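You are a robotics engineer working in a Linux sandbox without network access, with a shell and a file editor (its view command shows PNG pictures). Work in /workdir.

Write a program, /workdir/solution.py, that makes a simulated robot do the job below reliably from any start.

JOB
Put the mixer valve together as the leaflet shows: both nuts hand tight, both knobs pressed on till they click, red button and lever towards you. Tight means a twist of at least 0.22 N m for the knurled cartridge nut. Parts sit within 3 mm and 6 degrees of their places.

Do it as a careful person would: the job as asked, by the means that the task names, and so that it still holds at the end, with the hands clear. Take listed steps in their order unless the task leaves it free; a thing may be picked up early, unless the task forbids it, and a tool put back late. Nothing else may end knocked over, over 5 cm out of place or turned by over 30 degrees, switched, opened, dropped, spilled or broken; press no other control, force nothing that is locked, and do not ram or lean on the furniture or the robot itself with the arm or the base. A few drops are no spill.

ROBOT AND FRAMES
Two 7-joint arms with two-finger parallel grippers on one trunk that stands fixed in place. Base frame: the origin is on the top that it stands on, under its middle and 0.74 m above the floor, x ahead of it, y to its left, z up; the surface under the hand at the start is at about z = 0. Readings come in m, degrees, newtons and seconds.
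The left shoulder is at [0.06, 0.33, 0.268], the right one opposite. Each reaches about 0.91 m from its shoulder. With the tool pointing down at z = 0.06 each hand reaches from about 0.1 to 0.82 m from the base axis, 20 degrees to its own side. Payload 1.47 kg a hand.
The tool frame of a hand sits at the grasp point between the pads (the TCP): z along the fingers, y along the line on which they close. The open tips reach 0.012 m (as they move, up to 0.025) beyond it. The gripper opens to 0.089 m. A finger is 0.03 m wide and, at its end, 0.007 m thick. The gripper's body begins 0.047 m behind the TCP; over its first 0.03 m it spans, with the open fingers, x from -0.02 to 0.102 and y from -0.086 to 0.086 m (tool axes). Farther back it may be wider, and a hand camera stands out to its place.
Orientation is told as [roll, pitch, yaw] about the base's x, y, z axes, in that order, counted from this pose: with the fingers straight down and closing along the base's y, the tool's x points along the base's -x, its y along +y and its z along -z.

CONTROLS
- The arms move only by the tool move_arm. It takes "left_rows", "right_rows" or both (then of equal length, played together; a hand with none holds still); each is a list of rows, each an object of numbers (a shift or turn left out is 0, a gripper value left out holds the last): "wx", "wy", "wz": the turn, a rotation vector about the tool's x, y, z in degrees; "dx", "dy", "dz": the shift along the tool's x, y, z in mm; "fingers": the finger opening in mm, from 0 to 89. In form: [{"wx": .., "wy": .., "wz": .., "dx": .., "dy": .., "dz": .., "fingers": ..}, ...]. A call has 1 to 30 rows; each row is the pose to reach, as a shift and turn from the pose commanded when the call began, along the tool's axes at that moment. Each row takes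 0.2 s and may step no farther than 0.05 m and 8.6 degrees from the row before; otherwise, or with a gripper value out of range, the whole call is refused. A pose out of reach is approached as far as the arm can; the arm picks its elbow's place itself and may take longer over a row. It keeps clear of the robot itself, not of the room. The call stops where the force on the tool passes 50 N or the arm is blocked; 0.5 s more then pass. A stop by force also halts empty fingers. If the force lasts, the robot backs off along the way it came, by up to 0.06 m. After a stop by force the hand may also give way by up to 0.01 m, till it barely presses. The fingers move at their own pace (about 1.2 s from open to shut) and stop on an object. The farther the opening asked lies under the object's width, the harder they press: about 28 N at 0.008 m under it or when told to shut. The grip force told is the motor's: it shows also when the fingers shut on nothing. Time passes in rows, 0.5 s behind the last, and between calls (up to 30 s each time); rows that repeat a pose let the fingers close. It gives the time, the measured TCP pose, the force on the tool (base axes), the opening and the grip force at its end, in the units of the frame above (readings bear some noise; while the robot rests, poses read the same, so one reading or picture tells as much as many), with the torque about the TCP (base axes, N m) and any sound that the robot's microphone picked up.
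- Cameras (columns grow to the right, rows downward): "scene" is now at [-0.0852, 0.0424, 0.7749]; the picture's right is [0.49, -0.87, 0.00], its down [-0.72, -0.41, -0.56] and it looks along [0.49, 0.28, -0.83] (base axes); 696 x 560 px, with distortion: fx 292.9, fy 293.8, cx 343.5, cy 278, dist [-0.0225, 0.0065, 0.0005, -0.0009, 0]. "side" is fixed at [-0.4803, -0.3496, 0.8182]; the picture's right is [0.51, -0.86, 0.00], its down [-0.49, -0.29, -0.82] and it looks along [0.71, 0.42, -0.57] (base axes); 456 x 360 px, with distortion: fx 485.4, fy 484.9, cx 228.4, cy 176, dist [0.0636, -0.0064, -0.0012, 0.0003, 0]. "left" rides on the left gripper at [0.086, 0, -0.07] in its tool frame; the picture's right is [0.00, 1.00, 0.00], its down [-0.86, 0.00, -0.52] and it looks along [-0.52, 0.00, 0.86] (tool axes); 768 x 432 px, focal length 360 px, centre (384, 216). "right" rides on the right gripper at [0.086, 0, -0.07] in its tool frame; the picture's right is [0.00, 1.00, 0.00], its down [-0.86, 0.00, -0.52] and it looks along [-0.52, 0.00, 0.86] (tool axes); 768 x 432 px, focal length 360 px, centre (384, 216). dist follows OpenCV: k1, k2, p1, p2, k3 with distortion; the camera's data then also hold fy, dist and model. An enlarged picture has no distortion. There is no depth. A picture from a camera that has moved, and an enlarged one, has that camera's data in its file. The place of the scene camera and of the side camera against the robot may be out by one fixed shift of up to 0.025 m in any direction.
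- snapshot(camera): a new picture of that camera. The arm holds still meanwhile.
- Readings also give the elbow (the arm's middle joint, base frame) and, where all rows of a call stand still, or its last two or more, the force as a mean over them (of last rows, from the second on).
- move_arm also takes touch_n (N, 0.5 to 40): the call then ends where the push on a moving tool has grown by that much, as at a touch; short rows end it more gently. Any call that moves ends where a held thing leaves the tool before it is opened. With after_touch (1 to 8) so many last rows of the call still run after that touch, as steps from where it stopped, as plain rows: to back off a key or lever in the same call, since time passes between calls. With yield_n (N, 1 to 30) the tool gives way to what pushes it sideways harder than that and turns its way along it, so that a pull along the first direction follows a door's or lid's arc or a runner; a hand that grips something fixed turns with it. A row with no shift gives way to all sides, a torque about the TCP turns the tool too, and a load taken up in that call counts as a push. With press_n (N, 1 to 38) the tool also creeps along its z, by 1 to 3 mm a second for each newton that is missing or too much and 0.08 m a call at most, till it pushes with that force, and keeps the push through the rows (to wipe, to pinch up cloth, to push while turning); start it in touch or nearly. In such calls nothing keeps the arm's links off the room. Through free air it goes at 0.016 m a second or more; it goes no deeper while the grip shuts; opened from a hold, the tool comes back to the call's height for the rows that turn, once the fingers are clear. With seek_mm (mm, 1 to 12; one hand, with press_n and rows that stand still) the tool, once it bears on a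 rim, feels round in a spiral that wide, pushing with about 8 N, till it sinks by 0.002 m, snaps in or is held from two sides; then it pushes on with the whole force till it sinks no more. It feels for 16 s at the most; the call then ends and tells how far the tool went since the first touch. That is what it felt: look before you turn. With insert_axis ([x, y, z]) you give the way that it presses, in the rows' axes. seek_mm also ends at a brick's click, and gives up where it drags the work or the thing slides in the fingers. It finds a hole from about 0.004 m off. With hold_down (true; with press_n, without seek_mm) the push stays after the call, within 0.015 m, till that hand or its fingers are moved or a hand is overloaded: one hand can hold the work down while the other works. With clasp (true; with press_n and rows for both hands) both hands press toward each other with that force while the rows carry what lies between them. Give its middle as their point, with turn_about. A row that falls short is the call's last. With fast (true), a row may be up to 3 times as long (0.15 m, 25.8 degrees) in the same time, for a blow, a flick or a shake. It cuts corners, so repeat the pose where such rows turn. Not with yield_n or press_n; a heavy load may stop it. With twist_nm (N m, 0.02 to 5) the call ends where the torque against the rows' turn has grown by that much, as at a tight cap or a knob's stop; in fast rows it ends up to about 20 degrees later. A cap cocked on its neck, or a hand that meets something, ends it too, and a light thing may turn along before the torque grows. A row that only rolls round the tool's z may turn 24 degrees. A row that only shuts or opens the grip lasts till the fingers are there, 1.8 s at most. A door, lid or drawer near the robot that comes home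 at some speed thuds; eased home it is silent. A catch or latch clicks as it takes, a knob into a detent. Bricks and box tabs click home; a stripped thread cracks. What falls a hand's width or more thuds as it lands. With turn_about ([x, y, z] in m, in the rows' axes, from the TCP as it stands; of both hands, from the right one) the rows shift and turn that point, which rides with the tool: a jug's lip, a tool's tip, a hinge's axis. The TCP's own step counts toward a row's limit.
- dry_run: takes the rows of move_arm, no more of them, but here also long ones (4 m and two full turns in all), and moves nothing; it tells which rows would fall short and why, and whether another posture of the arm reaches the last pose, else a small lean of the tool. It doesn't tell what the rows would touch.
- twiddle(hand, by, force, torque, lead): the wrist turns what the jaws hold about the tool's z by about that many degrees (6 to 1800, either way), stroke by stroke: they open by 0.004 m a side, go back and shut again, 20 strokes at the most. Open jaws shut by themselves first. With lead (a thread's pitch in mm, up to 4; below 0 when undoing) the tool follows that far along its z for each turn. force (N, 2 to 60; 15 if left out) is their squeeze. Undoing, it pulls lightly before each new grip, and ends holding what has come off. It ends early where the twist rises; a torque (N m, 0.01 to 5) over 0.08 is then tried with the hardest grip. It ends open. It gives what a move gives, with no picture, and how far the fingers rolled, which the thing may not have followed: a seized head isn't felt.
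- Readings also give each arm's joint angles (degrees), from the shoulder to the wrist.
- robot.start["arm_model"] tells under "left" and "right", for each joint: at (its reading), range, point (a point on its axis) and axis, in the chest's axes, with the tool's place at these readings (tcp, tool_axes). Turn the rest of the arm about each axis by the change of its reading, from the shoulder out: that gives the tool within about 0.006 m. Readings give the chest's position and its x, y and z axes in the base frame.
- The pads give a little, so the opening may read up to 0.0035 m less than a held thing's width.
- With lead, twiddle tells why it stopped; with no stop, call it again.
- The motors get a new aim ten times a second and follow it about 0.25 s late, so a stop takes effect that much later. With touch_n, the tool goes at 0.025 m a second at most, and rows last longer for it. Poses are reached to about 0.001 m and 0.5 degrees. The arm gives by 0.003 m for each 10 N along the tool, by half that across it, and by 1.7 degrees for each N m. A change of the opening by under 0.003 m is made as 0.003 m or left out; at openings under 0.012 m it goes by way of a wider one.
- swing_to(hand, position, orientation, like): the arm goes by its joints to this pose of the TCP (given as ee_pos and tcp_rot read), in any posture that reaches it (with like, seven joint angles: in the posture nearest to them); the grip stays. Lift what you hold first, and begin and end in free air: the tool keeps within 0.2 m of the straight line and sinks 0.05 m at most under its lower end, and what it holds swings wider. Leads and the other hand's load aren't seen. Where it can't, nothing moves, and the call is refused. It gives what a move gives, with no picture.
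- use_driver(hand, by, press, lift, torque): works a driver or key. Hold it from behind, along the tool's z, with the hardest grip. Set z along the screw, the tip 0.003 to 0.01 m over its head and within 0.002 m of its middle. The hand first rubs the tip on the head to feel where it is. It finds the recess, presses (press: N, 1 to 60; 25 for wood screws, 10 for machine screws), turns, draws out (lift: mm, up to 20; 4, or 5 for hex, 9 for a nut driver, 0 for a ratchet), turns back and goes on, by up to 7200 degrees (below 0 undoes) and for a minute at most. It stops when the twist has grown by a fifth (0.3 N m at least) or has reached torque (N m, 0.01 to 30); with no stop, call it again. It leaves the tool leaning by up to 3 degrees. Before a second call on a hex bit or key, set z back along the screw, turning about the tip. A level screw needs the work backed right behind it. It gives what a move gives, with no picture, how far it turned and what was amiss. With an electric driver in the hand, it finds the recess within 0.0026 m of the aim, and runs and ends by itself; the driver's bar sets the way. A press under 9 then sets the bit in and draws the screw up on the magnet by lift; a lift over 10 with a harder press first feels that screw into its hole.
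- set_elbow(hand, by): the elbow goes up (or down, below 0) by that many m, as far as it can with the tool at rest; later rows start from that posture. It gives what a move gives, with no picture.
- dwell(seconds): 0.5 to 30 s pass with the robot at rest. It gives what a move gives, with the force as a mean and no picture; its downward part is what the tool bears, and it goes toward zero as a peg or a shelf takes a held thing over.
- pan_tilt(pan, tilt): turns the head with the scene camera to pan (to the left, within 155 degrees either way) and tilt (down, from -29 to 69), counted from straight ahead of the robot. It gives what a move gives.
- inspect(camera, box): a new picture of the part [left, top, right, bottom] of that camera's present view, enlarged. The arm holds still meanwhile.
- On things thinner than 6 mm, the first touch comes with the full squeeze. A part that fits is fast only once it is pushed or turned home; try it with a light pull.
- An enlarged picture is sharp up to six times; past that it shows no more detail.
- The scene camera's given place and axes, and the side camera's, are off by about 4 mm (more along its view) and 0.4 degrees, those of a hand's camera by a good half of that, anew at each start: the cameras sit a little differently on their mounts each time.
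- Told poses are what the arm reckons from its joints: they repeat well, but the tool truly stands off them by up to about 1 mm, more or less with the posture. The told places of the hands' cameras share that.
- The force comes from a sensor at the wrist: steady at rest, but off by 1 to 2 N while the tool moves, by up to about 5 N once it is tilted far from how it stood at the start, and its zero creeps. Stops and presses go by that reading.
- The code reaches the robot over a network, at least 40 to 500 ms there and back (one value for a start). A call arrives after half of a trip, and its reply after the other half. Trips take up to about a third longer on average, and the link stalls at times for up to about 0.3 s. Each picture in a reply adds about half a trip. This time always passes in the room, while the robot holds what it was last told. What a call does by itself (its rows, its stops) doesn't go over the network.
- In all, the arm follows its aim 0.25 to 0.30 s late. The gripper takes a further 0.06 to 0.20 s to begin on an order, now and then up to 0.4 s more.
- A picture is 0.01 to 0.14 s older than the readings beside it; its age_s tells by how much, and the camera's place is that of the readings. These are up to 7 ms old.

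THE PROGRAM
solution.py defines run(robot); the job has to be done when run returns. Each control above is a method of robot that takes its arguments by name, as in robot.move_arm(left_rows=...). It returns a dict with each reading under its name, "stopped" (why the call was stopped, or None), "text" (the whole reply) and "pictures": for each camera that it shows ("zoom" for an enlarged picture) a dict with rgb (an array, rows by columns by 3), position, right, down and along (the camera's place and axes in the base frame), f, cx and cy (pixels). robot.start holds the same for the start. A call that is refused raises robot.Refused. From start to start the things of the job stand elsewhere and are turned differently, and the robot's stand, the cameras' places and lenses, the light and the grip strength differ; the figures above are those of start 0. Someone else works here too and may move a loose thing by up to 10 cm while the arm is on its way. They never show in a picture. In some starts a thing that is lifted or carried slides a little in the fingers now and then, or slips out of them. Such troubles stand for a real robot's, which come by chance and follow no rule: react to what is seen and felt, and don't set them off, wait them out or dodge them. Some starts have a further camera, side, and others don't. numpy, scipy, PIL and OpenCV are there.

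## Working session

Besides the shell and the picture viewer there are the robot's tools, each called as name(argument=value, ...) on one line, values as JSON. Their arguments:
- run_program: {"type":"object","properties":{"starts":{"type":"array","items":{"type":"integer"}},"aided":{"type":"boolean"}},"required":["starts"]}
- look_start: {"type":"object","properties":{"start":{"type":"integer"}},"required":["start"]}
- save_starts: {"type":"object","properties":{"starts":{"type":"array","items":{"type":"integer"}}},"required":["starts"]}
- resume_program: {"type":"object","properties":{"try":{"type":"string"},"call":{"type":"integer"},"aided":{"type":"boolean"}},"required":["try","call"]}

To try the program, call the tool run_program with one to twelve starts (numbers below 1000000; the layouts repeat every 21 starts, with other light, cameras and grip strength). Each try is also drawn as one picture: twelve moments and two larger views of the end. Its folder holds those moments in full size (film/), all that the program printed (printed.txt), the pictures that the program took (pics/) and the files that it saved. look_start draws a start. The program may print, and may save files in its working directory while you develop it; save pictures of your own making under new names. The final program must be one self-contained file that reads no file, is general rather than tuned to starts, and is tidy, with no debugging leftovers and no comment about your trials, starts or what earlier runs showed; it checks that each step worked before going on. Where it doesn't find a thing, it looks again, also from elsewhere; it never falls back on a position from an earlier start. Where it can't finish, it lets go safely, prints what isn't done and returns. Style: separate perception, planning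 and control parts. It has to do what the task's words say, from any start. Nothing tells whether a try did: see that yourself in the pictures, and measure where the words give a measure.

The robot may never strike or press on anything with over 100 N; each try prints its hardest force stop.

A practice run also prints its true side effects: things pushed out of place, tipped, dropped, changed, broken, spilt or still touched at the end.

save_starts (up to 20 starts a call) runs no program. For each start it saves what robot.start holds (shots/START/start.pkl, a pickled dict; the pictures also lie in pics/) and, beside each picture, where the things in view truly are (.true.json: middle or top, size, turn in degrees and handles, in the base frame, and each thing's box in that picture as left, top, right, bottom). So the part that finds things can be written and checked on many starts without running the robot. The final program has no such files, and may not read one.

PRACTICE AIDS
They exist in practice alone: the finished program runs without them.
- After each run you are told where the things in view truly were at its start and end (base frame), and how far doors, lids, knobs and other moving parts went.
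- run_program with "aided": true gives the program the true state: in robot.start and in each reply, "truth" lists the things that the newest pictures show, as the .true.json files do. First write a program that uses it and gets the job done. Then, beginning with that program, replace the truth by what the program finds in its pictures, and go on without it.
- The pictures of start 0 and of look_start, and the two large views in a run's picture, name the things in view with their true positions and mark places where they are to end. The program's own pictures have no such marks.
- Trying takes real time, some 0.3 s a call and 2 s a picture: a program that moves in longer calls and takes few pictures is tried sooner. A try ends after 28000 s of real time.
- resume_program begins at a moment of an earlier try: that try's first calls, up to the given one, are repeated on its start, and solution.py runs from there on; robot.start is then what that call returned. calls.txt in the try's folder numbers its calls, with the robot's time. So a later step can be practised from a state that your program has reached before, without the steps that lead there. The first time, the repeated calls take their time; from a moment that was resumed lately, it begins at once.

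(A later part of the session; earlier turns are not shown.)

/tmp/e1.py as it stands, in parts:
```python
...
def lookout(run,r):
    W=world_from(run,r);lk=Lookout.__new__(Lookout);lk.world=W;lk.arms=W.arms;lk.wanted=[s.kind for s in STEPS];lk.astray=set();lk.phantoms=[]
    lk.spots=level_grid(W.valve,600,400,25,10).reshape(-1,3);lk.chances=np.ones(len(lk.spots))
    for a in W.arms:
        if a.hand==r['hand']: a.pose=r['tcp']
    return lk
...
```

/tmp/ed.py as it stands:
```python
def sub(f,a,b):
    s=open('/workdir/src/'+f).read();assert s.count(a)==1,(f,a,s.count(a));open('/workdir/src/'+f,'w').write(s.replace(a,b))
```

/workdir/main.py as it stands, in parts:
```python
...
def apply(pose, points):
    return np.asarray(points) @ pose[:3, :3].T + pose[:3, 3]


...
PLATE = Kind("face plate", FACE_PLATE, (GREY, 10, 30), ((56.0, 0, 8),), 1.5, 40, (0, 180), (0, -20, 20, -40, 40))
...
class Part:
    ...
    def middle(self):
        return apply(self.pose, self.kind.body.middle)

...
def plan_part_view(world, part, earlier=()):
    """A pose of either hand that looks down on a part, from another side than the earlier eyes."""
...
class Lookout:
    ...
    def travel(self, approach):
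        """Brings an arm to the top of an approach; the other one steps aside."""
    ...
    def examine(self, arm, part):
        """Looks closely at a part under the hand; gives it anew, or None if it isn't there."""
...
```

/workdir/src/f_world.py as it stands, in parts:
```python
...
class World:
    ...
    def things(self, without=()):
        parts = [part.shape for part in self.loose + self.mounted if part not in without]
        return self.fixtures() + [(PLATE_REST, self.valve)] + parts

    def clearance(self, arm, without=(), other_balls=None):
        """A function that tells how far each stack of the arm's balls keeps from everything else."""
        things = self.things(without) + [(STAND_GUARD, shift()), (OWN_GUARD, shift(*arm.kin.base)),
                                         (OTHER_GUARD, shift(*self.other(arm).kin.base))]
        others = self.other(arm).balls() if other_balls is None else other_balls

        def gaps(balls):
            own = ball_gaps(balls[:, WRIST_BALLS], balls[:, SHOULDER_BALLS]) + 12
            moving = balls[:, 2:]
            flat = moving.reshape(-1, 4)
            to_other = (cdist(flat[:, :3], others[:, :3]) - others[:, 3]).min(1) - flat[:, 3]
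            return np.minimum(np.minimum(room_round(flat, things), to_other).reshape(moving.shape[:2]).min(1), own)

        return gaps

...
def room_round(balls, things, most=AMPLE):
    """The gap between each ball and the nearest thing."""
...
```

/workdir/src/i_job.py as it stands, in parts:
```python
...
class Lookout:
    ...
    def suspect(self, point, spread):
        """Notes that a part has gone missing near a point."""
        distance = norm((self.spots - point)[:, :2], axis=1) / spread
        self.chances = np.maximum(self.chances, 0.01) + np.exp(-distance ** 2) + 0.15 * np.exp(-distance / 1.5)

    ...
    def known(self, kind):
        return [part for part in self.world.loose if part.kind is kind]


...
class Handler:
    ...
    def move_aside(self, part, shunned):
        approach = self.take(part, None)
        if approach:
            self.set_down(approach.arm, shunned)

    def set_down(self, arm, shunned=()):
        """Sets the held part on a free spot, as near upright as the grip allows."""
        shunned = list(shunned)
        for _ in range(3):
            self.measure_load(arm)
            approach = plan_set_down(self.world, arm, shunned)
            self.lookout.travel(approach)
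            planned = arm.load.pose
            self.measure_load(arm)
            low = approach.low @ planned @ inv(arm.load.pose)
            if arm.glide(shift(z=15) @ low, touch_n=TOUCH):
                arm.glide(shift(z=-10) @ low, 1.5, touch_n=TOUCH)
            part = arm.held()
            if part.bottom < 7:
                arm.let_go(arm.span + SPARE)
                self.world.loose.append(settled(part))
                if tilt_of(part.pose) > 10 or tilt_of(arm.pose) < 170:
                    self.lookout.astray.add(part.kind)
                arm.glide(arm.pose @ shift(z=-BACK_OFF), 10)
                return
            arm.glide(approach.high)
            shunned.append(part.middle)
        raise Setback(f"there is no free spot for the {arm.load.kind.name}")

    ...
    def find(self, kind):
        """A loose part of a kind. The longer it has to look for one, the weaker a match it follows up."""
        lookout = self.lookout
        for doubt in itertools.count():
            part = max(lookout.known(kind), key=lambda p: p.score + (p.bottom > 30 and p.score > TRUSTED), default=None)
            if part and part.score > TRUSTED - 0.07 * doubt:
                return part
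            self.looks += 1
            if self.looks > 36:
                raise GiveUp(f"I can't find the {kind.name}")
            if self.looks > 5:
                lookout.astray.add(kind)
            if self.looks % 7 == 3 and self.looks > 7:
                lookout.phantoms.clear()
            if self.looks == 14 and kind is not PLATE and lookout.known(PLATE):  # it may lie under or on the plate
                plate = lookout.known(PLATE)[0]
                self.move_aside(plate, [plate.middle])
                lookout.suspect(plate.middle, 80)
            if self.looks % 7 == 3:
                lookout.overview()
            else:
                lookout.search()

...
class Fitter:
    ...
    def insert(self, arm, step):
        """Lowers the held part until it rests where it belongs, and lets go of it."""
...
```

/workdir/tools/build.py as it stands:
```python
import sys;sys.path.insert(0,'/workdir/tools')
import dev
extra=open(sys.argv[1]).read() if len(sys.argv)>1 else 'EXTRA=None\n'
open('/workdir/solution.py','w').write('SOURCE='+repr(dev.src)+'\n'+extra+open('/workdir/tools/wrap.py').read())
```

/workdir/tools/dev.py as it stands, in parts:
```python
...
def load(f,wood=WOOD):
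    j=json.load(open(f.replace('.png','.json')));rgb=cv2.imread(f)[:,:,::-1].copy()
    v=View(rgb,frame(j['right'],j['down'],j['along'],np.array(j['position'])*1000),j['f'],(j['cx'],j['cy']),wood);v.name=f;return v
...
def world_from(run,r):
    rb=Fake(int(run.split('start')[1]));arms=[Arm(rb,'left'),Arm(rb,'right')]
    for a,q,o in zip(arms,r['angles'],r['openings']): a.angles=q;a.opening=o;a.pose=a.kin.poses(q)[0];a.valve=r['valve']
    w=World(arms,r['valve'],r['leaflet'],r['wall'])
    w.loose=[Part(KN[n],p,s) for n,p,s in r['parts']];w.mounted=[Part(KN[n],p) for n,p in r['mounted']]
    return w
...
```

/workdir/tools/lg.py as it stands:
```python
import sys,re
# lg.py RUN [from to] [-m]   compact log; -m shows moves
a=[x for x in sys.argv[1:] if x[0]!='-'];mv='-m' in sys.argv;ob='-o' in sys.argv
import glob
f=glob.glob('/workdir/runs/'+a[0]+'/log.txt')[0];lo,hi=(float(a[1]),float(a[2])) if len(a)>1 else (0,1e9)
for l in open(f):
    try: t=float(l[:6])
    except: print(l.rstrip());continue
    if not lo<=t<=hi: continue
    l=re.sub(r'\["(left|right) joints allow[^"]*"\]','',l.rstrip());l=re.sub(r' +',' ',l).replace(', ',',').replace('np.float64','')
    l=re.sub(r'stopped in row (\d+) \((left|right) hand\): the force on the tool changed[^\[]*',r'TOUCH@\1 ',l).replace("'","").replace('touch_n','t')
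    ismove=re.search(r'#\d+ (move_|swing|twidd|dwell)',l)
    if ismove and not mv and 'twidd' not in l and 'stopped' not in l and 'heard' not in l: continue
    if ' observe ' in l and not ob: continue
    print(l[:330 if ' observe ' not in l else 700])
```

```bash
cd /workdir; cat /tmp/miss.py | head -30; python3 /tmp/miss.py 030_start212 031_start224 031_start227 031_start228 031_start231 031_start233 031_start234 2>&1 | cut -c1-220 | head -60; grep "on seat stop ring" runs/031_start225/log.txt runs/031_start232/log.txt
```

```text
import sys,re,subprocess
for run in sys.argv[1:]:
    L=subprocess.run(['python3','/workdir/tools/lg.py',run,'-m'],capture_output=True,text=True).stdout.split('\n')
    raw=open('/workdir/runs/%s/log.txt'%run).read().split('\n')
    for i,l in enumerate(L):
        if '{t: 4.0}' in l and i and not any('{t: 4.0}' in x for x in L[i-1:i]) and 'fingers' in L[i-1] and 'plan_grasp' in L[i-2]:
            blk=L[i:i+5];k=[j for j,x in enumerate(blk) if 'fingers: 0.0' in x]
            ok=k and 'fingers' not in blk[k[0]+1]
            if ok: continue
            tr=[x for x in L[:i] if 'TRUE' in x][-1:];rf=[x for x in L[:i] if 'refind' in x][-1]
            print(run[4:],L[i-2].split('s (')[-1][:62],'|',rf.split('refind')[1].split('was')[0][11:],tr[0].split('TRUE')[1] if tr else '')
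            for x in blk[:3]:
                m=re.search(r'-> (\S+) .* F (\S+) .* w (\S+)(.*)',x)
                if m and ('{t: 4' in x or 'fingers: 0.0' in x): print('      ',x[:6],m[1],m[2],m[3],m[4][:50])
start212 left,11.93,detours 0,[529.9,321.8,34.7],lean 0,[1,19,0,129,0,3 | e knob 0.80 [529.9,321.8,0.0] y-105.8 t0.0  
        554.6 [529.5,322.0,80.2] [-0.4,0.4,0.2] 54.0 
        557.8 [529.8,322.0,34.8] [-0.3,0.5,0.2] 54.0 
        559.6 [529.6,322.1,34.6] [-0.3,0.4,0.3] 0.0 
start224 left,74.55,detours 0,[213.4,134.1,31.2],lean 14,[55,-16,0,174, |  0.83 [206.5,174.0,6.8] y-71.5 t14.0  
        514.9 [202.7,131.2,75.0] [-0.6,0.1,0.1] 68.4 
        518.2 [213.4,133.7,31.3] [-0.5,0.1,0.2] 68.4 
        520.4 [213.3,133.9,31.0] [-0.4,0.2,0.2] 0.0 
start227 left,104.96,detours 1,[108.4,-37.3,29.4],lean 20,[81,16,0,131, | nut 0.90 [108.4,-37.0,0.0] y0.0 t0.0  
        110.1 [112.6,-52.3,71.7] [-0.1,-0.1,0.0] 47.5 
        113.2 [108.6,-37.0,29.3] [0.0,0.1,-0.1] 47.5 
        115.2 [108.6,-37.0,29.4] [0.0,0.1,-0.1] 0.0 
start228 right,91.2,detours 1,[87.9,199.1,48.7],lean 20,[84,22,0,124,38 | 6 [79.4,207.7,0.0] y0.0 t0.0  
        463.2 [98.4,188.9,91.5] [0.0,-0.7,0.5] 55.0 
        466.6 [88.1,199.1,48.5] [0.1,-0.5,0.4] 55.0 
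        468.6 [88.0,199.0,49.0] [0.1,-0.8,0.3] 0.0 
start231 left,16.59,detours 0,[241.4,-106.3,50.6],lean 0,[67,17,0,128,0 | 2 [241.4,-106.3,0.0] y0.0 t0.0  
        513.5 [241.5,-106.0,96.1] [-0.1,0.0,-0.2] 55.1 
        516.9 [241.6,-106.5,50.3] [0.1,0.1,0.0] 55.1 
        519.2 [241.5,-106.6,50.4] [0.0,0.1,-0.1] 0.0 
start233 left,17.16,detours 0,[602.5,273.8,29.8],lean 0,[6,30,0,111,0,3 | nut 0.96 [602.5,273.8,0.0] y0.0 t0.0  
        247.0 [602.0,273.2,74.4] [0.0,-0.2,0.0] 47.9 
        250.1 [602.8,273.9,29.8] [0.4,0.0,0.0] 47.9 
        251.8 [602.6,273.8,29.9] [0.3,0.1,-0.2] 0.0 
start234 right,17.78,detours 0,[255.9,339.1,29.8],lean 0,[74,61,0,56,0, | nut 0.96 [255.9,339.1,0.0] y0.0 t0.0  
        110.7 [255.4,338.8,74.2] [0.2,0.2,0.1] 48.4 
        113.9 [256.3,340.0,30.6] [-0.1,0.6,0.1] 48.4 
        115.5 [256.3,339.9,30.8] [0.0,0.3,0.1] 0.0 
runs/031_start225/log.txt: 579.5 #221 on seat stop ring 0.96 [-0.09  0.11 -0.14 -0.23  0.24 -0.  ]
runs/031_start232/log.txt: 438.8 #164 on seat stop ring 0.97 [ 0.41  0.71  0.78  0.07 -0.06  0.  ]
```

run_program(starts=[236,237,238,239,240,241,242,243,244,245,246,247])

```text
start 236: the program ran to its end; ended at 764 s after 292 calls; force stops 0; side effects: none; picture: runs/032_start236/film.png
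truly, at the start (base frame, m): white thermostatic cartridge middle [0.231, 0.161, 0.031], turned -136.0 degrees; chrome sleeve middle [0.407, 0.139, 0.023], turned -8.0 degrees; blue flow cartridge middle [0.099, 0.065, 0.031], turned 156.0 degrees; chrome sleeve middle [0.079, -0.224, 0.023], turned -83.0 degrees; red stop ring middle [0.473, 0.18, 0.005], turned 64.0 degrees; chrome face plate middle [0.24, 0.29, 0.005], turned -41.0 degrees; knurled cartridge nut middle [0.389, 0.24, 0.008], turned -122.0 degrees; temperature knob middle [0.342, 0.349, 0.015], turned -93.0 degrees; knurled cartridge nut middle [0.298, 0.006, 0.008], turned 91.0 degrees; lever knob middle [0.233, -0.071, 0.015], turned -144.0 degrees; leaflet middle [0.46, -0.068, 0.133], turned -133.0 degrees
truly, at the end (base frame, m): white thermostatic cartridge middle [0.284, 0.101, 0.079], turned -140.0 degrees; chrome sleeve middle [0.284, 0.1, 0.071], turned 8.0 degrees; blue flow cartridge middle [0.225, 0.041, 0.079], turned 141.0 degrees; chrome sleeve middle [0.225, 0.041, 0.071], turned 141.0 degrees; red stop ring middle [0.285, 0.1, 0.086], turned 79.0 degrees; chrome face plate middle [0.255, 0.071, 0.073], turned -135.0 degrees; knurled cartridge nut middle [0.225, 0.041, 0.074], turned -95.0 degrees; temperature knob middle [0.282, 0.102, 0.109], turned -134.0 degrees; knurled cartridge nut middle [0.284, 0.1, 0.074], turned 73.0 degrees; lever knob middle [0.215, 0.05, 0.109], turned -134.0 degrees; leaflet middle [0.46, -0.068, 0.133], turned -133.0 degrees
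sssss 566 down The mixer valve is assembled.
t 763.9 real 1126 cpu 68

start 237: the program ran to its end; ended at 681 s after 268 calls; force stops 0; side effects: none; picture: runs/032_start237/film.png
truly, at the start (base frame, m): white thermostatic cartridge middle [0.249, -0.009, 0.031], turned 112.0 degrees; chrome sleeve middle [0.449, 0.299, 0.023], turned 78.0 degrees; blue flow cartridge middle [0.391, 0.273, 0.031], turned 130.0 degrees; chrome sleeve middle [0.096, -0.019, 0.023], turned -18.0 degrees; red stop ring middle [0.541, 0.359, 0.005], turned 110.0 degrees; chrome face plate middle [0.243, 0.314, 0.005], turned 50.0 degrees; knurled cartridge nut middle [0.545, 0.275, 0.008], turned 44.0 degrees; temperature knob middle [0.392, 0.418, 0.015], turned -147.0 degrees; knurled cartridge nut middle [0.269, -0.155, 0.008], turned -110.0 degrees; lever knob middle [0.204, 0.164, 0.015], turned 47.0 degrees; leaflet middle [0.583, 0.025, 0.133], turned -122.0 degrees
truly, at the end (base frame, m): white thermostatic cartridge middle [0.426, 0.171, 0.079], turned 112.0 degrees; chrome sleeve middle [0.426, 0.171, 0.071], turned 48.0 degrees; blue flow cartridge middle [0.366, 0.112, 0.079], turned 115.0 degrees; chrome sleeve middle [0.367, 0.112, 0.071], turned -163.0 degrees; red stop ring middle [0.426, 0.171, 0.086], turned 58.0 degrees; chrome face plate middle [0.396, 0.142, 0.073], turned -135.0 degrees; knurled cartridge nut middle [0.426, 0.171, 0.074], turned 55.0 degrees; temperature knob middle [0.424, 0.173, 0.109], turned -134.0 degrees; knurled cartridge nut middle [0.366, 0.112, 0.074], turned -52.0 degrees; lever knob middle [0.357, 0.121, 0.109], turned -136.0 degrees
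 487 down The mixer valve is assembled.
t 680.4 real 1001 cpu 41

start 238: the program ran to its end; ended at 571 s after 263 calls; force stops 0; side effects: none; picture: runs/032_start238/film.png
truly, at the start (base frame, m): white thermostatic cartridge middle [0.208, 0.266, 0.031], turned 86.0 degrees; chrome sleeve middle [0.606, 0.299, 0.023], turned 126.0 degrees; blue flow cartridge middle [0.406, 0.475, 0.031], turned 144.0 degrees; chrome sleeve middle [0.123, 0.198, 0.023], turned -7.0 degrees; red stop ring middle [0.403, 0.258, 0.005], turned -97.0 degrees; chrome face plate middle [0.314, 0.393, 0.005], turned -38.0 degrees; knurled cartridge nut middle [0.579, 0.236, 0.008], turned -126.0 degrees; temperature knob middle [0.683, 0.384, 0.015], turned -111.0 degrees; knurled cartridge nut middle [0.125, 0.056, 0.008], turned 168.0 degrees; lever knob middle [0.157, -0.033, 0.015], turned -52.0 degrees; leaflet middle [0.593, 0.02, 0.133], turned -141.0 degrees
truly, at the end (base frame, m): white thermostatic cartridge middle [0.426, 0.171, 0.079], turned 57.0 degrees; chrome sleeve middle [0.426, 0.171, 0.071], turned 96.0 degrees; blue flow cartridge middle [0.366, 0.111, 0.079], turned 144.0 degrees; chrome sleeve middle [0.366, 0.111, 0.071], turned -38.0 degrees; red stop ring middle [0.426, 0.171, 0.086], turned -112.0 degrees; chrome face plate middle [0.396, 0.141, 0.073], turned -135.0 degrees; knurled cartridge nut middle [0.366, 0.112, 0.074], turned 172.0 degrees; temperature knob middle [0.424, 0.173, 0.109], turned -135.0 degrees; knurled cartridge nut middle [0.426, 0.171, 0.074], turned -134.0 degrees; lever knob middle [0.357, 0.121, 0.109], turned -134.0 degrees
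496 fit Setback('the fingers missed the temperature knob')
The mixer valve is assembled.
t 571.1 real 919 cpu 33

start 239: the program ran to its end; ended at 725 s after 307 calls; force stops 0; side effects: none; picture: runs/032_start239/film.png
truly, at the start (base frame, m): white thermostatic cartridge middle [0.153, 0.255, 0.031], turned -141.0 degrees; chrome sleeve middle [0.5, 0.31, 0.023], turned -79.0 degrees; blue flow cartridge middle [0.473, 0.394, 0.031], turned -142.0 degrees; chrome sleeve middle [0.406, 0.043, 0.023], turned 122.0 degrees; red stop ring middle [0.757, 0.272, 0.005], turned 83.0 degrees; chrome face plate middle [0.269, 0.352, 0.005], turned 17.0 degrees; knurled cartridge nut middle [0.663, 0.216, 0.008], turned -133.0 degrees; temperature knob middle [0.595, 0.334, 0.015], turned -133.0 degrees; knurled cartridge nut middle [0.093, -0.064, 0.008], turned -169.0 degrees; lever knob middle [0.199, 0.01, 0.015], turned -44.0 degrees; leaflet middle [0.545, -0.042, 0.133], turned -134.0 degrees
truly, at the end (base frame, m): white thermostatic cartridge middle [0.425, 0.171, 0.079], turned -3.0 degrees; chrome sleeve middle [0.366, 0.111, 0.071], turned 148.0 degrees; blue flow cartridge middle [0.366, 0.111, 0.079], turned 174.0 degrees; chrome sleeve middle [0.426, 0.17, 0.071], turned 121.0 degrees; red stop ring middle [0.425, 0.171, 0.086], turned 23.0 degrees; chrome face plate middle [0.396, 0.14, 0.073], turned -135.0 degrees; knurled cartridge nut middle [0.366, 0.112, 0.074], turned 105.0 degrees; temperature knob middle [0.424, 0.173, 0.109], turned -135.0 degrees; lever knob middle [0.357, 0.121, 0.109], turned -134.0 degrees
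 71 down  177 down 509 fit Setback('the fingers missed the sleeve')
ssThe mixer valve is assembled.
t 725.3 real 1093 cpu 57

start 240: the program ran to its end; ended at 820 s after 346 calls; force stops 0; side effects: none; picture: runs/032_start240/film.png
truly, at the start (base frame, m): white thermostatic cartridge middle [0.229, 0.128, 0.031], turned -66.0 degrees; chrome sleeve middle [0.586, 0.282, 0.023], turned -100.0 degrees; blue flow cartridge middle [0.701, 0.259, 0.031], turned -32.0 degrees; chrome sleeve middle [0.26, -0.043, 0.023], turned 123.0 degrees; red stop ring middle [0.593, 0.452, 0.005], turned 147.0 degrees; chrome face plate middle [0.312, 0.312, 0.011], turned -157.0 degrees; knurled cartridge nut middle [0.479, 0.378, 0.008], turned 127.0 degrees; temperature knob middle [0.53, 0.155, 0.015], turned -8.0 degrees; knurled cartridge nut middle [0.212, 0.206, 0.008], turned -83.0 degrees; lever knob middle [0.335, -0.216, 0.015], turned 106.0 degrees; leaflet middle [0.565, -0.029, 0.133], turned -136.0 degrees
truly, at the end (base frame, m): white thermostatic cartridge middle [0.426, 0.171, 0.079], turned -81.0 degrees; chrome sleeve middle [0.367, 0.112, 0.071], turned 104.0 degrees; blue flow cartridge middle [0.366, 0.111, 0.079], turned -62.0 degrees; chrome sleeve middle [0.426, 0.171, 0.071], turned -107.0 degrees; red stop ring middle [0.426, 0.171, 0.086], turned 87.0 degrees; chrome face plate middle [0.397, 0.142, 0.073], turned -135.0 degrees; knurled cartridge nut middle [0.366, 0.112, 0.074], turned -11.0 degrees; temperature knob middle [0.424, 0.173, 0.109], turned -134.0 degrees; knurled cartridge nut middle [0.426, 0.171, 0.074], turned -57.0 degrees; lever knob middle [0.357, 0.121, 0.109], turned -136.0 degrees
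429 travel Slipped('the sleeve slipped from the fingers')
ss476 fit Slipped('the sleeve slipped from the fingers')
s 524 down  603 down 746 fit Slipped('the lever knob slipped from the fingers')
sThe mixer valve is assembled.
t 820.1 real 1232 cpu 101

start 241: the program ran to its end; ended at 626 s after 252 calls; force stops 0; side effects: none; picture: runs/032_start241/film.png
truly, at the start (base frame, m): white thermostatic cartridge middle [0.16, 0.109, 0.031], turned -11.0 degrees; chrome sleeve middle [0.589, 0.275, 0.023], turned 110.0 degrees; blue flow cartridge middle [0.461, 0.328, 0.031], turned 102.0 degrees; chrome sleeve middle [0.222, 0.245, 0.023], turned 51.0 degrees; red stop ring middle [0.644, 0.397, 0.005], turned 119.0 degrees; chrome face plate middle [0.29, 0.33, 0.012], turned -56.0 degrees; knurled cartridge nut middle [0.498, 0.379, 0.008], turned -70.0 degrees; temperature knob middle [0.704, 0.276, 0.015], turned -40.0 degrees; knurled cartridge nut middle [0.225, 0.041, 0.008], turned -95.0 degrees; lever knob middle [0.169, -0.08, 0.015], turned 101.0 degrees; leaflet middle [0.472, -0.089, 0.133], turned -116.0 degrees
truly, at the end (base frame, m): white thermostatic cartridge middle [0.426, 0.171, 0.079], turned -41.0 degrees; chrome sleeve middle [0.366, 0.112, 0.071], turned 79.0 degrees; blue flow cartridge middle [0.366, 0.112, 0.079], turned 57.0 degrees; chrome sleeve middle [0.426, 0.172, 0.071], turned 35.0 degrees; red stop ring middle [0.426, 0.17, 0.086], turned -151.0 degrees; chrome face plate middle [0.396, 0.143, 0.073], turned -135.0 degrees; knurled cartridge nut middle [0.426, 0.171, 0.074], turned -132.0 degrees; temperature knob middle [0.424, 0.173, 0.109], turned -134.0 degrees; knurled cartridge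 nut middle [0.366, 0.112, 0.074], turned -138.0 degrees; lever knob middle [0.357, 0.121, 0.109], turned -134.0 degrees
The mixer valve is assembled.
t 625.7 real 939 cpu 29

start 242: the program ran to its end; ended at 620 s after 278 calls; force stops 0; side effects: none; picture: runs/032_start242/film.png
truly, at the start (base frame, m): white thermostatic cartridge middle [0.189, 0.02, 0.031], turned -81.0 degrees; chrome sleeve middle [0.276, 0.407, 0.023], turned -114.0 degrees; blue flow cartridge middle [0.308, 0.537, 0.031], turned 115.0 degrees; chrome sleeve middle [0.419, -0.165, 0.023], turned -4.0 degrees; red stop ring middle [0.205, 0.345, 0.005], turned 80.0 degrees; chrome face plate middle [0.255, 0.17, 0.017], turned -90.0 degrees; knurled cartridge nut middle [0.385, 0.453, 0.008], turned 77.0 degrees; temperature knob middle [0.156, 0.208, 0.015], turned -80.0 degrees; knurled cartridge nut middle [0.21, -0.104, 0.008], turned -135.0 degrees; lever knob middle [0.421, 0.004, 0.015], turned -1.0 degrees; leaflet middle [0.624, 0.215, 0.133], turned -96.0 degrees
truly, at the end (base frame, m): white thermostatic cartridge middle [0.38, 0.222, 0.079], turned -81.0 degrees; chrome sleeve middle [0.38, 0.222, 0.071], turned 26.0 degrees; blue flow cartridge middle [0.38, 0.138, 0.079], turned 40.0 degrees; chrome sleeve middle [0.38, 0.138, 0.071], turned 26.0 degrees; red stop ring middle [0.38, 0.223, 0.086], turned 65.0 degrees; chrome face plate middle [0.38, 0.181, 0.073], turned -90.0 degrees; knurled cartridge nut middle [0.38, 0.138, 0.074], turned -3.0 degrees; temperature knob middle [0.377, 0.222, 0.109], turned -90.0 degrees; knurled cartridge nut middle [0.38, 0.222, 0.074], turned -168.0 degrees; lever knob middle [0.366, 0.138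, 0.109], turned -91.0 degrees
sss 432 down The mixer valve is assembled.
t 619.9 real 1007 cpu 46

start 243: the program ran to its end; ended at 623 s after 253 calls; force stops 0; side effects: none; picture: runs/032_start243/film.png
truly, at the start (base frame, m): white thermostatic cartridge middle [0.254, 0.044, 0.031], turned -48.0 degrees; chrome sleeve middle [0.667, 0.29, 0.023], turned -113.0 degrees; blue flow cartridge middle [0.578, 0.293, 0.031], turned 7.0 degrees; chrome sleeve middle [0.152, 0.034, 0.023], turned 68.0 degrees; red stop ring middle [0.291, 0.329, 0.005], turned 140.0 degrees; chrome face plate middle [0.24, 0.222, 0.012], turned -45.0 degrees; knurled cartridge nut middle [0.413, 0.317, 0.008], turned 173.0 degrees; temperature knob middle [0.568, 0.388, 0.015], turned -42.0 degrees; knurled cartridge nut middle [0.261, -0.058, 0.008], turned -113.0 degrees; lever knob middle [0.208, 0.128, 0.015], turned 45.0 degrees; leaflet middle [0.55, 0.006, 0.133], turned -130.0 degrees
truly, at the end (base frame, m): white thermostatic cartridge middle [0.426, 0.171, 0.079], turned -48.0 degrees; chrome sleeve middle [0.366, 0.111, 0.071], turned -173.0 degrees; blue flow cartridge middle [0.366, 0.112, 0.079], turned -38.0 degrees; chrome sleeve middle [0.425, 0.171, 0.071], turned 38.0 degrees; red stop ring middle [0.426, 0.171, 0.086], turned 125.0 degrees; chrome face plate middle [0.395, 0.141, 0.073], turned -135.0 degrees; knurled cartridge nut middle [0.366, 0.112, 0.074], turned 172.0 degrees; temperature knob middle [0.424, 0.173, 0.109], turned -135.0 degrees; knurled cartridge nut middle [0.426, 0.171, 0.074], turned -55.0 degrees; lever knob middle [0.357, 0.121, 0.109], turned -134.0 degrees
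sThe mixer valve is assembled.
t 622.9 real 940 cpu 31

start 244: the program ran to its end; ended at 710 s after 284 calls; force stops 0; side effects: none; picture: runs/032_start244/film.png
truly, at the start (base frame, m): white thermostatic cartridge middle [0.14, 0.138, 0.031], turned 130.0 degrees; chrome sleeve middle [0.364, 0.333, 0.023], turned 178.0 degrees; blue flow cartridge middle [0.481, 0.141, 0.031], turned -172.0 degrees; chrome sleeve middle [0.14, -0.033, 0.023], turned -65.0 degrees; red stop ring middle [0.217, 0.152, 0.005], turned 56.0 degrees; chrome face plate middle [0.29, 0.446, 0.005], turned -162.0 degrees; knurled cartridge nut middle [0.165, 0.27, 0.008], turned 87.0 degrees; temperature knob middle [0.523, 0.376, 0.015], turned 116.0 degrees; knurled cartridge nut middle [0.09, 0.089, 0.008], turned -110.0 degrees; lever knob middle [0.229, 0.006, 0.015], turned 93.0 degrees; leaflet middle [0.486, -0.048, 0.133], turned -136.0 degrees
truly, at the end (base frame, m): white thermostatic cartridge middle [0.355, 0.171, 0.079], turned 115.0 degrees; chrome sleeve middle [0.355, 0.171, 0.071], turned 103.0 degrees; blue flow cartridge middle [0.296, 0.112, 0.079], turned -157.0 degrees; chrome sleeve middle [0.296, 0.111, 0.071], turned -80.0 degrees; red stop ring middle [0.356, 0.171, 0.086], turned 41.0 degrees; chrome face plate middle [0.325, 0.141, 0.073], turned -135.0 degrees; knurled cartridge nut middle [0.355, 0.171, 0.074], turned -66.0 degrees; temperature knob middle [0.353, 0.173, 0.109], turned -133.0 degrees; knurled cartridge nut middle [0.296, 0.112, 0.074], turned -134.0 degrees; lever knob middle [0.286, 0.121, 0.109], turned -135.0 degrees; leaflet middle [0.486, -0.048, 0.133], turned -136.0 degrees
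 131 down 312 fit Setback('the fingers missed the cartridge nut')
sThe mixer valve is assembled.
t 709.4 real 1044 cpu 39

start 245: the program ran to its end; ended at 576 s after 244 calls; force stops 0; side effects: none; picture: runs/032_start245/film.png
truly, at the start (base frame, m): white thermostatic cartridge middle [0.481, 0.094, 0.031], turned -130.0 degrees; chrome sleeve middle [0.604, 0.45, 0.023], turned -109.0 degrees; blue flow cartridge middle [0.44, 0.307, 0.031], turned -90.0 degrees; chrome sleeve middle [0.106, 0.018, 0.023], turned -138.0 degrees; red stop ring middle [0.351, 0.331, 0.005], turned 127.0 degrees; chrome face plate middle [0.205, 0.174, 0.011], turned -71.0 degrees; knurled cartridge nut middle [0.466, 0.355, 0.008], turned 37.0 degrees; temperature knob middle [0.515, 0.274, 0.015], turned -68.0 degrees; knurled cartridge nut middle [0.173, -0.177, 0.008], turned -129.0 degrees; lever knob middle [0.329, -0.061, 0.015], turned -16.0 degrees; leaflet middle [0.566, -0.055, 0.133], turned -131.0 degrees
truly, at the end (base frame, m): white thermostatic cartridge middle [0.426, 0.171, 0.079], turned -115.0 degrees; chrome sleeve middle [0.426, 0.171, 0.071], turned -139.0 degrees; blue flow cartridge middle [0.366, 0.111, 0.079], turned -135.0 degrees; chrome sleeve middle [0.366, 0.111, 0.071], turned -108.0 degrees; red stop ring middle [0.426, 0.171, 0.086], turned -143.0 degrees; chrome face plate middle [0.397, 0.141, 0.073], turned -135.0 degrees; knurled cartridge nut middle [0.426, 0.171, 0.074], turned -57.0 degrees; temperature knob middle [0.424, 0.173, 0.109], turned -136.0 degrees; knurled cartridge nut middle [0.366, 0.112, 0.074], turned -73.0 degrees; lever knob middle [0.357, 0.121, 0.109], turned -136.0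 degrees
The mixer valve is assembled.
t 576.4 real 867 cpu 30

start 246: the program ran to its end; ended at 716 s after 262 calls; force stops 0; side effects: none; picture: runs/032_start246/film.png
truly, at the start (base frame, m): white thermostatic cartridge middle [0.223, 0.081, 0.031], turned 157.0 degrees; chrome sleeve middle [0.52, 0.345, 0.023], turned -179.0 degrees; blue flow cartridge middle [0.315, 0.339, 0.031], turned 67.0 degrees; chrome sleeve middle [0.343, -0.031, 0.023], turned -7.0 degrees; chrome face plate middle [0.212, 0.34, 0.013], turned 138.0 degrees; knurled cartridge nut middle [0.559, 0.215, 0.008], turned 6.0 degrees; temperature knob middle [0.692, 0.288, 0.015], turned 140.0 degrees; knurled cartridge nut middle [0.207, 0.208, 0.008], turned -10.0 degrees; lever knob middle [0.232, -0.019, 0.015], turned -85.0 degrees; leaflet middle [0.545, -0.061, 0.133], turned -138.0 degrees
truly, at the end (base frame, m): white thermostatic cartridge middle [0.426, 0.171, 0.079], turned 142.0 degrees; chrome sleeve middle [0.52, 0.345, 0.023], turned -179.0 degrees; blue flow cartridge middle [0.366, 0.111, 0.079], turned 66.0 degrees; chrome sleeve middle [0.343, -0.031, 0.023], turned -7.0 degrees; red stop ring middle [0.201, 0.342, 0.005], turned -56.0 degrees; chrome face plate middle [0.213, 0.34, 0.013], turned 137.0 degrees; knurled cartridge nut middle [0.426, 0.171, 0.074], turned -38.0 degrees; temperature knob middle [0.692, 0.288, 0.015], turned 140.0 degrees; knurled cartridge nut middle [0.366, 0.112, 0.074], turned -26.0 degrees; lever knob middle [0.232, -0.019, 0.015], turned -85.0 degrees
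sssssssssss474 fit Slipped('the face plate slipped from the fingers')
ssssssssssssssssssss716 fit GiveUp("I can't find the stop ring")
Stopped: I can't find the stop ring. Not done: stop ring on the white cartridge, sleeve on the hot side, sleeve on the cold side, face plate, temperature knob, lever knob.
t 715.8 real 1213 cpu 202

start 247: the program ran to its end; ended at 633 s after 249 calls; force stops 0; side effects: none; picture: runs/032_start247/film.png
truly, at the start (base frame, m): white thermostatic cartridge middle [0.34, -0.021, 0.031], turned -137.0 degrees; chrome sleeve middle [0.341, 0.213, 0.023], turned -15.0 degrees; blue flow cartridge middle [0.503, 0.147, 0.031], turned -65.0 degrees; chrome sleeve middle [0.336, -0.144, 0.023], turned 64.0 degrees; red stop ring middle [0.64, 0.299, 0.005], turned -101.0 degrees; chrome face plate middle [0.372, 0.349, 0.005], turned 162.0 degrees; knurled cartridge nut middle [0.498, 0.28, 0.008], turned 178.0 degrees; temperature knob middle [0.582, 0.34, 0.015], turned -10.0 degrees; knurled cartridge nut middle [0.239, 0.107, 0.008], turned 118.0 degrees; lever knob middle [0.222, 0.001, 0.015], turned 76.0 degrees; leaflet middle [0.624, 0.012, 0.133], turned -132.0 degrees
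truly, at the end (base frame, m): white thermostatic cartridge middle [0.426, 0.171, 0.079], turned -107.0 degrees; chrome sleeve middle [0.367, 0.111, 0.071], turned -45.0 degrees; blue flow cartridge middle [0.366, 0.111, 0.079], turned -65.0 degrees; chrome sleeve middle [0.426, 0.171, 0.071], turned 93.0 degrees; red stop ring middle [0.426, 0.171, 0.086], turned -161.0 degrees; chrome face plate middle [0.396, 0.142, 0.073], turned -135.0 degrees; knurled cartridge nut middle [0.426, 0.171, 0.074], turned 161.0 degrees; temperature knob middle [0.424, 0.173, 0.109], turned -135.0 degrees; knurled cartridge nut middle [0.366, 0.112, 0.074], turned 86.0 degrees; lever knob middle [0.357, 0.121, 0.109], turned -134.0 degrees
The mixer valve is assembled.
t 632.6 real 980 cpu 29
```

```bash
cd /workdir; python3 tools/lg.py 032_start246 330 520 | grep -v " fallen " | cut -c1-200 | head -50; python3 tools/lg.py 031_start225 470 560 | grep -v " fallen " | cut -c1-200 | head -30
```

```text
 364.6 #121 twidd r {by: 720,force: 25,torque: 0.35,lead: 1.5} -> [365.9,112.3,95.7] [0.6,0.0,165.2] q [46,23,10,110,-6,48,74] F [-0.3,0.8,-0.1] Mz 0.03 w 53.6 the twist at the wrist rose to the torqu
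 367.6 #124 on seat cartridge nut 0.85 [-0.2 0.19 0.46 -0.28 -0.08 -0. ]
 367.6 #124 === STEP stop ring on the white cartridge
 367.6 #124 plan_search 0.1s (right,-0.38,detours 0,[270.1,33.6,260.0],lean 0,[60,-11,0,123,0,68,-45])
 371.3 #126 plan_search 0.1s (left,-0.42,detours 0,[480.3,329.8,260.0],lean 0,[0,-11,0,123,0,68,-135])
 382.9 #140 scene shift [-26.6,-2.1,-8.2]
 382.9 #140 leaflet 0.83 [546.3,-70.3,0.0,-0.0,-0.0,-138.3]
 382.9 #140 plan_search 0.1s (left,-0.5,detours 0,[119.8,107.7,300.0],lean 0,[75,-51,0,145,0,86,45])
 391.5 #142 plan_search 0.2s (right,-0.5,detours 0,[-102.4,-167.6,300.0],lean 0,[135,-51,0,145,0,86,-135])
 396.2 #144 plan_search 0.1s (left,-0.25,detours 0,[259.5,444.9,300.0],lean 0,[-30,-51,0,145,0,86,-45])
 400.9 #146 plan_search 0.1s (left,-0.29,detours 0,[660.3,329.8,240.0],lean 0,[0,26,0,81,0,73,-135])
 407.1 #148 plan_search 0.1s (right,-0.34,detours 0,[222.7,-167.5,300.0],lean 0,[45,-51,0,145,0,86,-45])
 412.6 #150 plan_search 0.1s (left,-0.23,detours 0,[-138.9,214.9,300.0],lean 0,[150,-51,0,145,0,86,-45])
 428.4 #166 scene shift [-19.4,1.8,-14.1]
 428.4 #166 leaflet 0.88 [549.2,-61.7,0.0,-0.0,-0.0,-137.5]
 428.4 #166 plan_search 0.1s (left,-0.6,detours 0,[660.3,329.8,240.0],lean 0,[0,26,0,81,0,73,45])
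 438.0 #168 plan_search 0.1s (left,-0.21,detours 0,[660.3,329.8,240.0],lean 0,[0,26,0,81,0,73,45])
 441.8 #170 plan_search 0.1s (left,-0.23,detours 0,[259.5,444.9,300.0],lean 0,[-30,-51,0,145,0,86,-45])
 447.1 #172 plan_grasp 1.2s (right,103.1,detours 1,[225.1,326.1,32.5],lean 0,[76,55,0,67,0,58,119])
 460.7 #178 refind face plate 0.97 [212.3,340.2,9.0] y137.5 t0.0 was face plate 0.96 [212.2,340.5,9.2] y137.5 t0.0
 460.7 #178 plan_grasp 0.0s (right,78.64,detours 1,[227.0,326.7,32.1],lean 0,[76,55,0,67,0,58,118])
 473.6 #183 move_ r (7,{dx: -0.5,dy: -0.2,dz: -90.2,wx: -0.4,wy: 0.1,wz: 0.2}) -> [226.7,327.5,86.9] [0.0,0.1,137.7] q [76,51,-1,65,0,64,118] F [-0.5,0.6,-0.3] Mz 0.03 w 9.9 stopped in row 5 (right ha
 473.6 #183 EXC in fit Slipped(the face plate slipped from the fingers)
 477.0 #185 plan_search 0.1s (left,-0.86,detours 0,[290.3,329.9,300.0],lean 0,[0,-51,0,145,0,86,-45])
 484.2 #189 plan_search 0.1s (left,-0.68,detours 0,[282.4,389.4,300.0],lean 0,[-15,-51,0,145,0,86,45])
 491.6 #191 plan_search 0.1s (left,-0.34,detours 0,[480.3,329.8,260.0],lean 0,[0,-11,0,123,0,68,135])
 509.9 #203 scene shift [-26.2,-1.9,-8.7]
 509.9 #203 leaflet 0.83 [546.3,-68.4,0.0,-0.0,-0.0,-138.3]
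 509.9 #203 plan_search 0.1s (right,-0.54,detours 0,[-162.0,-270.7,300.0],lean 0,[165,-51,0,145,0,86,-45])
 476.6 #175 plan_search 0.2s (right,-0.3,detours 0,[-139.5,-215.1,300.0],lean 0,[150,-51,0,145,0,86,-45])
 485.6 #178 plan_grasp 1.1s (right,102.89,detours 1,[226.8,326.2,32.5],lean 0,[76,55,0,67,0,58,118])
 489.9 #179 plan_travel 1.2s [2,4]
 502.4 #185 refind face plate 0.97 [212.0,339.5,9.4] y137.6 t0.0 was face plate 0.96 [212.2,339.6,10.0] y137.5 t0.0
 502.4 #185 plan_grasp 0.0s (right,78.63,detours 1,[226.8,326.0,32.6],lean 0,[76,55,0,67,0,58,118])
 516.4 #191 in hand 0.3s face plate 0.63 change [0.06 0.14 0.21] [-0.76 -0.36 -0.03] hold [-20.53 0.12 23.69]
 516.4 #191 plan_set_down 0.8s (right,116.78,detours 0,[167.7,40.9,23.8],lean 1,[74,9,0,147,1,24,-2])
 524.2 #194 in hand 1.9s face plate 0.6 change [-0. -0.1 -0.05] [ 0.25 0.05 -0. ] hold [-20.54 0.01 23.65]
 533.6 #196 let go face plate 0.00 [162.6,21.6,0.6] y-104.8 t0.2 bottom 0.5
 537.6 #198 plan_search 0.1s (left,-0.84,detours 0,[282.0,270.4,300.0],lean 0,[15,-51,0,145,0,86,-45])
 540.5 #200 plan_part_view 0.2s (right,35.27,detours 0,[237.8,274.8,129.4],lean 0,[74,37,0,82,0,61,134])
 549.7 #204 refind stop ring 0.98 [200.6,340.8,0.0] y3.0 t0.1 was stop ring 0.82 [200.5,340.9,-0.1] y3.0 t0.1
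 549.7 #204 refind stop ring 0.98 [200.6,340.8,0.0] y0.0 t0.0 was stop ring 0.79 [200.3,339.7,0.0] y0.0 t0.0
 549.7 #204 plan_grasp 0.2s (right,73.5,detours 0,[200.6,340.8,26.7],lean 0,[78,57,0,63,0,59,123])
 555.6 #208 refind stop ring 0.98 [200.6,340.9,0.0] y-2.9 t0.2 was stop ring 0.84 [200.8,340.5,-0.1] y-2.9 t0.2
 555.6 #208 refind stop ring 0.98 [200.6,340.9,0.0] y0.0 t0.0 was stop ring 0.98 [200.6,340.8,0.0] y0.0 t0.0
 555.6 #208 plan_grasp 0.2s (right,52.51,detours 0,[200.6,340.9,26.7],lean 0,[78,57,0,63,0,59,121])
```

look_start(start=246)

```text
time: 0.0
left_ee_pos: [0.403, 0.5154, 0.3441]
left_tcp_rot: [-0.1, 0.1, -0.1]
left_contact_force: [0.0, 0.0, 0.0]
left_moment: [0.0, 0.0, 0.0]
left_width: 0.0888
left_gripper_force: 0.0
left_joint angles: [-55.1, -18.7, 22.1, 115.2, 7.0, 82.4, 144.9]
left_elbow: [0.049, 0.2789, 0.5609]
right_ee_pos: [0.388, 0.0548, 0.3563]
right_tcp_rot: [0.1, 0.0, 0.0]
right_contact_force: [0.0, 0.0, 0.0]
right_moment: [0.0, 0.0, 0.0]
right_width: 0.0888
right_gripper_force: 0.0
right_joint angles: [45.8, 5.8, 4.0, 89.0, -0.4, 85.2, -130.1]
right_elbow: [0.1138, -0.269, 0.554]
chest position: [0.0002, -0.0001, 0.268]
chest axes: [[1.0, -0.0002, 0.0], [0.0002, 1.0, 0.0], [0.0, 0.0, 1.0]]
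head pan, tilt: [27.7, 59.2]
pictures: runs/033_start246/pics/000_scene.png, runs/033_start246/pics/000_right.png, runs/033_start246/pics/000_left.png, runs/033_start246/pics/000_side.png
```

```bash
cd /workdir; python3 - <<'EOF'
import sys;sys.path.insert(0,'/tmp')
from ed import sub
sub('i_job.py','''            if self.looks == 14 and kind is not PLATE and lookout.known(PLATE):  # it may lie under or on the plate
                plate = lookout.known(PLATE)[0]
                self.move_aside(plate, [plate.middle])
                lookout.suspect(plate.middle, 80)
''','''            for plate in lookout.known(PLATE) if kind is not PLATE else ():
                if self.looks in (14, 26) or self.looks % 3 == 2 and self.world.is_propped(plate):
                    self.uncover(plate)
''')
sub('i_job.py','''    def set_down(self, arm, shunned=()):''','''    def uncover(self, plate):
        """Moves the face plate away, as a missing part may lie under it."""
        try:
            self.move_aside(plate, [plate.middle])
        finally:
            self.lookout.suspect(plate.middle, 80)

    def set_down(self, arm, shunned=()):''')
sub('f_world.py','''    def clearance(self, arm, without=(), other_balls=None):''','''    def is_propped(self, part):
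        """Whether a part lies raised off the bench though nothing that is known bears it."""
        body = part.kind.body
        points = np.c_[apply(part.pose, body.corners), np.zeros(len(body.corners))]
        return part.middle[2] > body.middle[2] + 3 and room_round(points, self.things([part])).min() > 4

    def clearance(self, arm, without=(), other_balls=None):''')
EOF
cat > /tmp/pp.py <<'EOF'
import sys;sys.path.insert(0,'/workdir/tools')
from dev import *
for d in sorted(glob.glob('/workdir/runs/03[012]_start*')):
    run=os.path.basename(d)
    R=[r for r in pickle.load(open(d+'/rec.pkl','rb')) if r['tag']=='observe']
    s=''
    for r in R:
        w=world_from(run,r)
        p=[p for p in w.loose if p.kind is PLATE]
        s+='-' if not p else 'X' if w.is_propped(p[0]) else '.'
    print(run,s)
EOF
python3 /tmp/pp.py
```

```text
030_start212 ......XX.-----
030_start213 .........---
030_start214 .........-----
030_start215 .......-....--
030_start216 XXXXXXXXX.--
030_start217 .........---
030_start218 ...........--
030_start219 ...............................XXXXXXXXXXXXX.XXXXXXXXX
030_start220 .........--
030_start221 ............--
030_start222 ............-----
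030_start223 XXXXXXXXX..--
031_start224 .........-..--
031_start225 XXXXXXXX..XXXXX.XXXX......--
031_start226 ..............---
031_start227 ...........----
031_start228 XXXXXXXXX..---
031_start229 X..........--
031_start230 ...........--
031_start231 ...............--
031_start232 XXXXXXXXX....--
031_start233 XXXXXXXXXX.--
031_start234 ....................---
031_start235 .........--
032_start236 -...............--
032_start237 XXXXXXXXX.--
032_start238 .........----
032_start239 ...........XXX..--
032_start240 ..................-----
032_start241 .........--
032_start242 -.............--
032_start243 .........---
032_start244 XXXXXXXXXXXX..--
032_start245 XXXXXXXX.--
032_start246 XXXXXXXX..XXXXXXXXXXXXXXXXXXXXXXXXXXXXXXXX
032_start247 XXX......--
```

```bash
cd /workdir; python3 - <<'EOF'
import sys;sys.path.insert(0,'/tmp')
from ed import sub
sub('i_job.py','''                if self.looks in (14, 26) or self.looks % 3 == 2 and self.world.is_propped(plate):
                    self.uncover(plate)
''','''                if self.looks in (16, 28) or self.looks % 4 == 0 and self.world.is_propped(plate):
                    self.uncover(plate, anyway=self.looks in (16, 28))
''')
sub('i_job.py','''    def uncover(self, plate):
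        """Moves the face plate away, as a missing part may lie under it."""
        try:
            self.move_aside(plate, [plate.middle])
        finally:
            self.lookout.suspect(plate.middle, 80)
''','''    def uncover(self, plate, anyway):
        """Moves the face plate away if a close look shows it to lie on something, which may be a missing part."""
        plate = self.lookout.examine(self.lookout.travel(plan_part_view(self.world, plate)), plate)
        if plate and (anyway or self.world.is_propped(plate)):
            try:
                self.move_aside(plate, [plate.middle])
            finally:
                self.lookout.suspect(plate.middle, 80)
''')
EOF
python3 tools/build.py; grep -n "def find(self, kind)" -A28 main.py; awk 'length>120' main.py | wc -l
```

```text
2316:    def find(self, kind):
2317-        """A loose part of a kind. The longer it has to look for one, the weaker a match it follows up."""
2318-        lookout = self.lookout
2319-        for doubt in itertools.count():
2320-            part = max(lookout.known(kind), key=lambda p: p.score + (p.bottom > 30 and p.score > TRUSTED), default=None)
2321-            if part and part.score > TRUSTED - 0.07 * doubt:
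2322-                return part
2323-            self.looks += 1
2324-            if self.looks > 36:
2325-                raise GiveUp(f"I can't find the {kind.name}")
2326-            if self.looks > 5:
2327-                lookout.astray.add(kind)
2328-            if self.looks % 7 == 3 and self.looks > 7:
2329-                lookout.phantoms.clear()
2330-            for plate in lookout.known(PLATE) if kind is not PLATE else ():
2331-                if self.looks in (16, 28) or self.looks % 4 == 0 and self.world.is_propped(plate):
2332-                    self.uncover(plate, anyway=self.looks in (16, 28))
2333-            if self.looks % 7 == 3:
2334-                lookout.overview()
2335-            else:
2336-                lookout.search()
2337-
2338-    def fetch(self, kind, seat):
2339-        """Gives an arm that holds a part in a grip that suits its seat."""
2340-        for _ in range(10):
2341-            for arm in self.world.arms:
2342-                if arm.load:
2343-                    self.set_down(arm)
2344-            approach = self.take(self.find(kind), seat)
0
```

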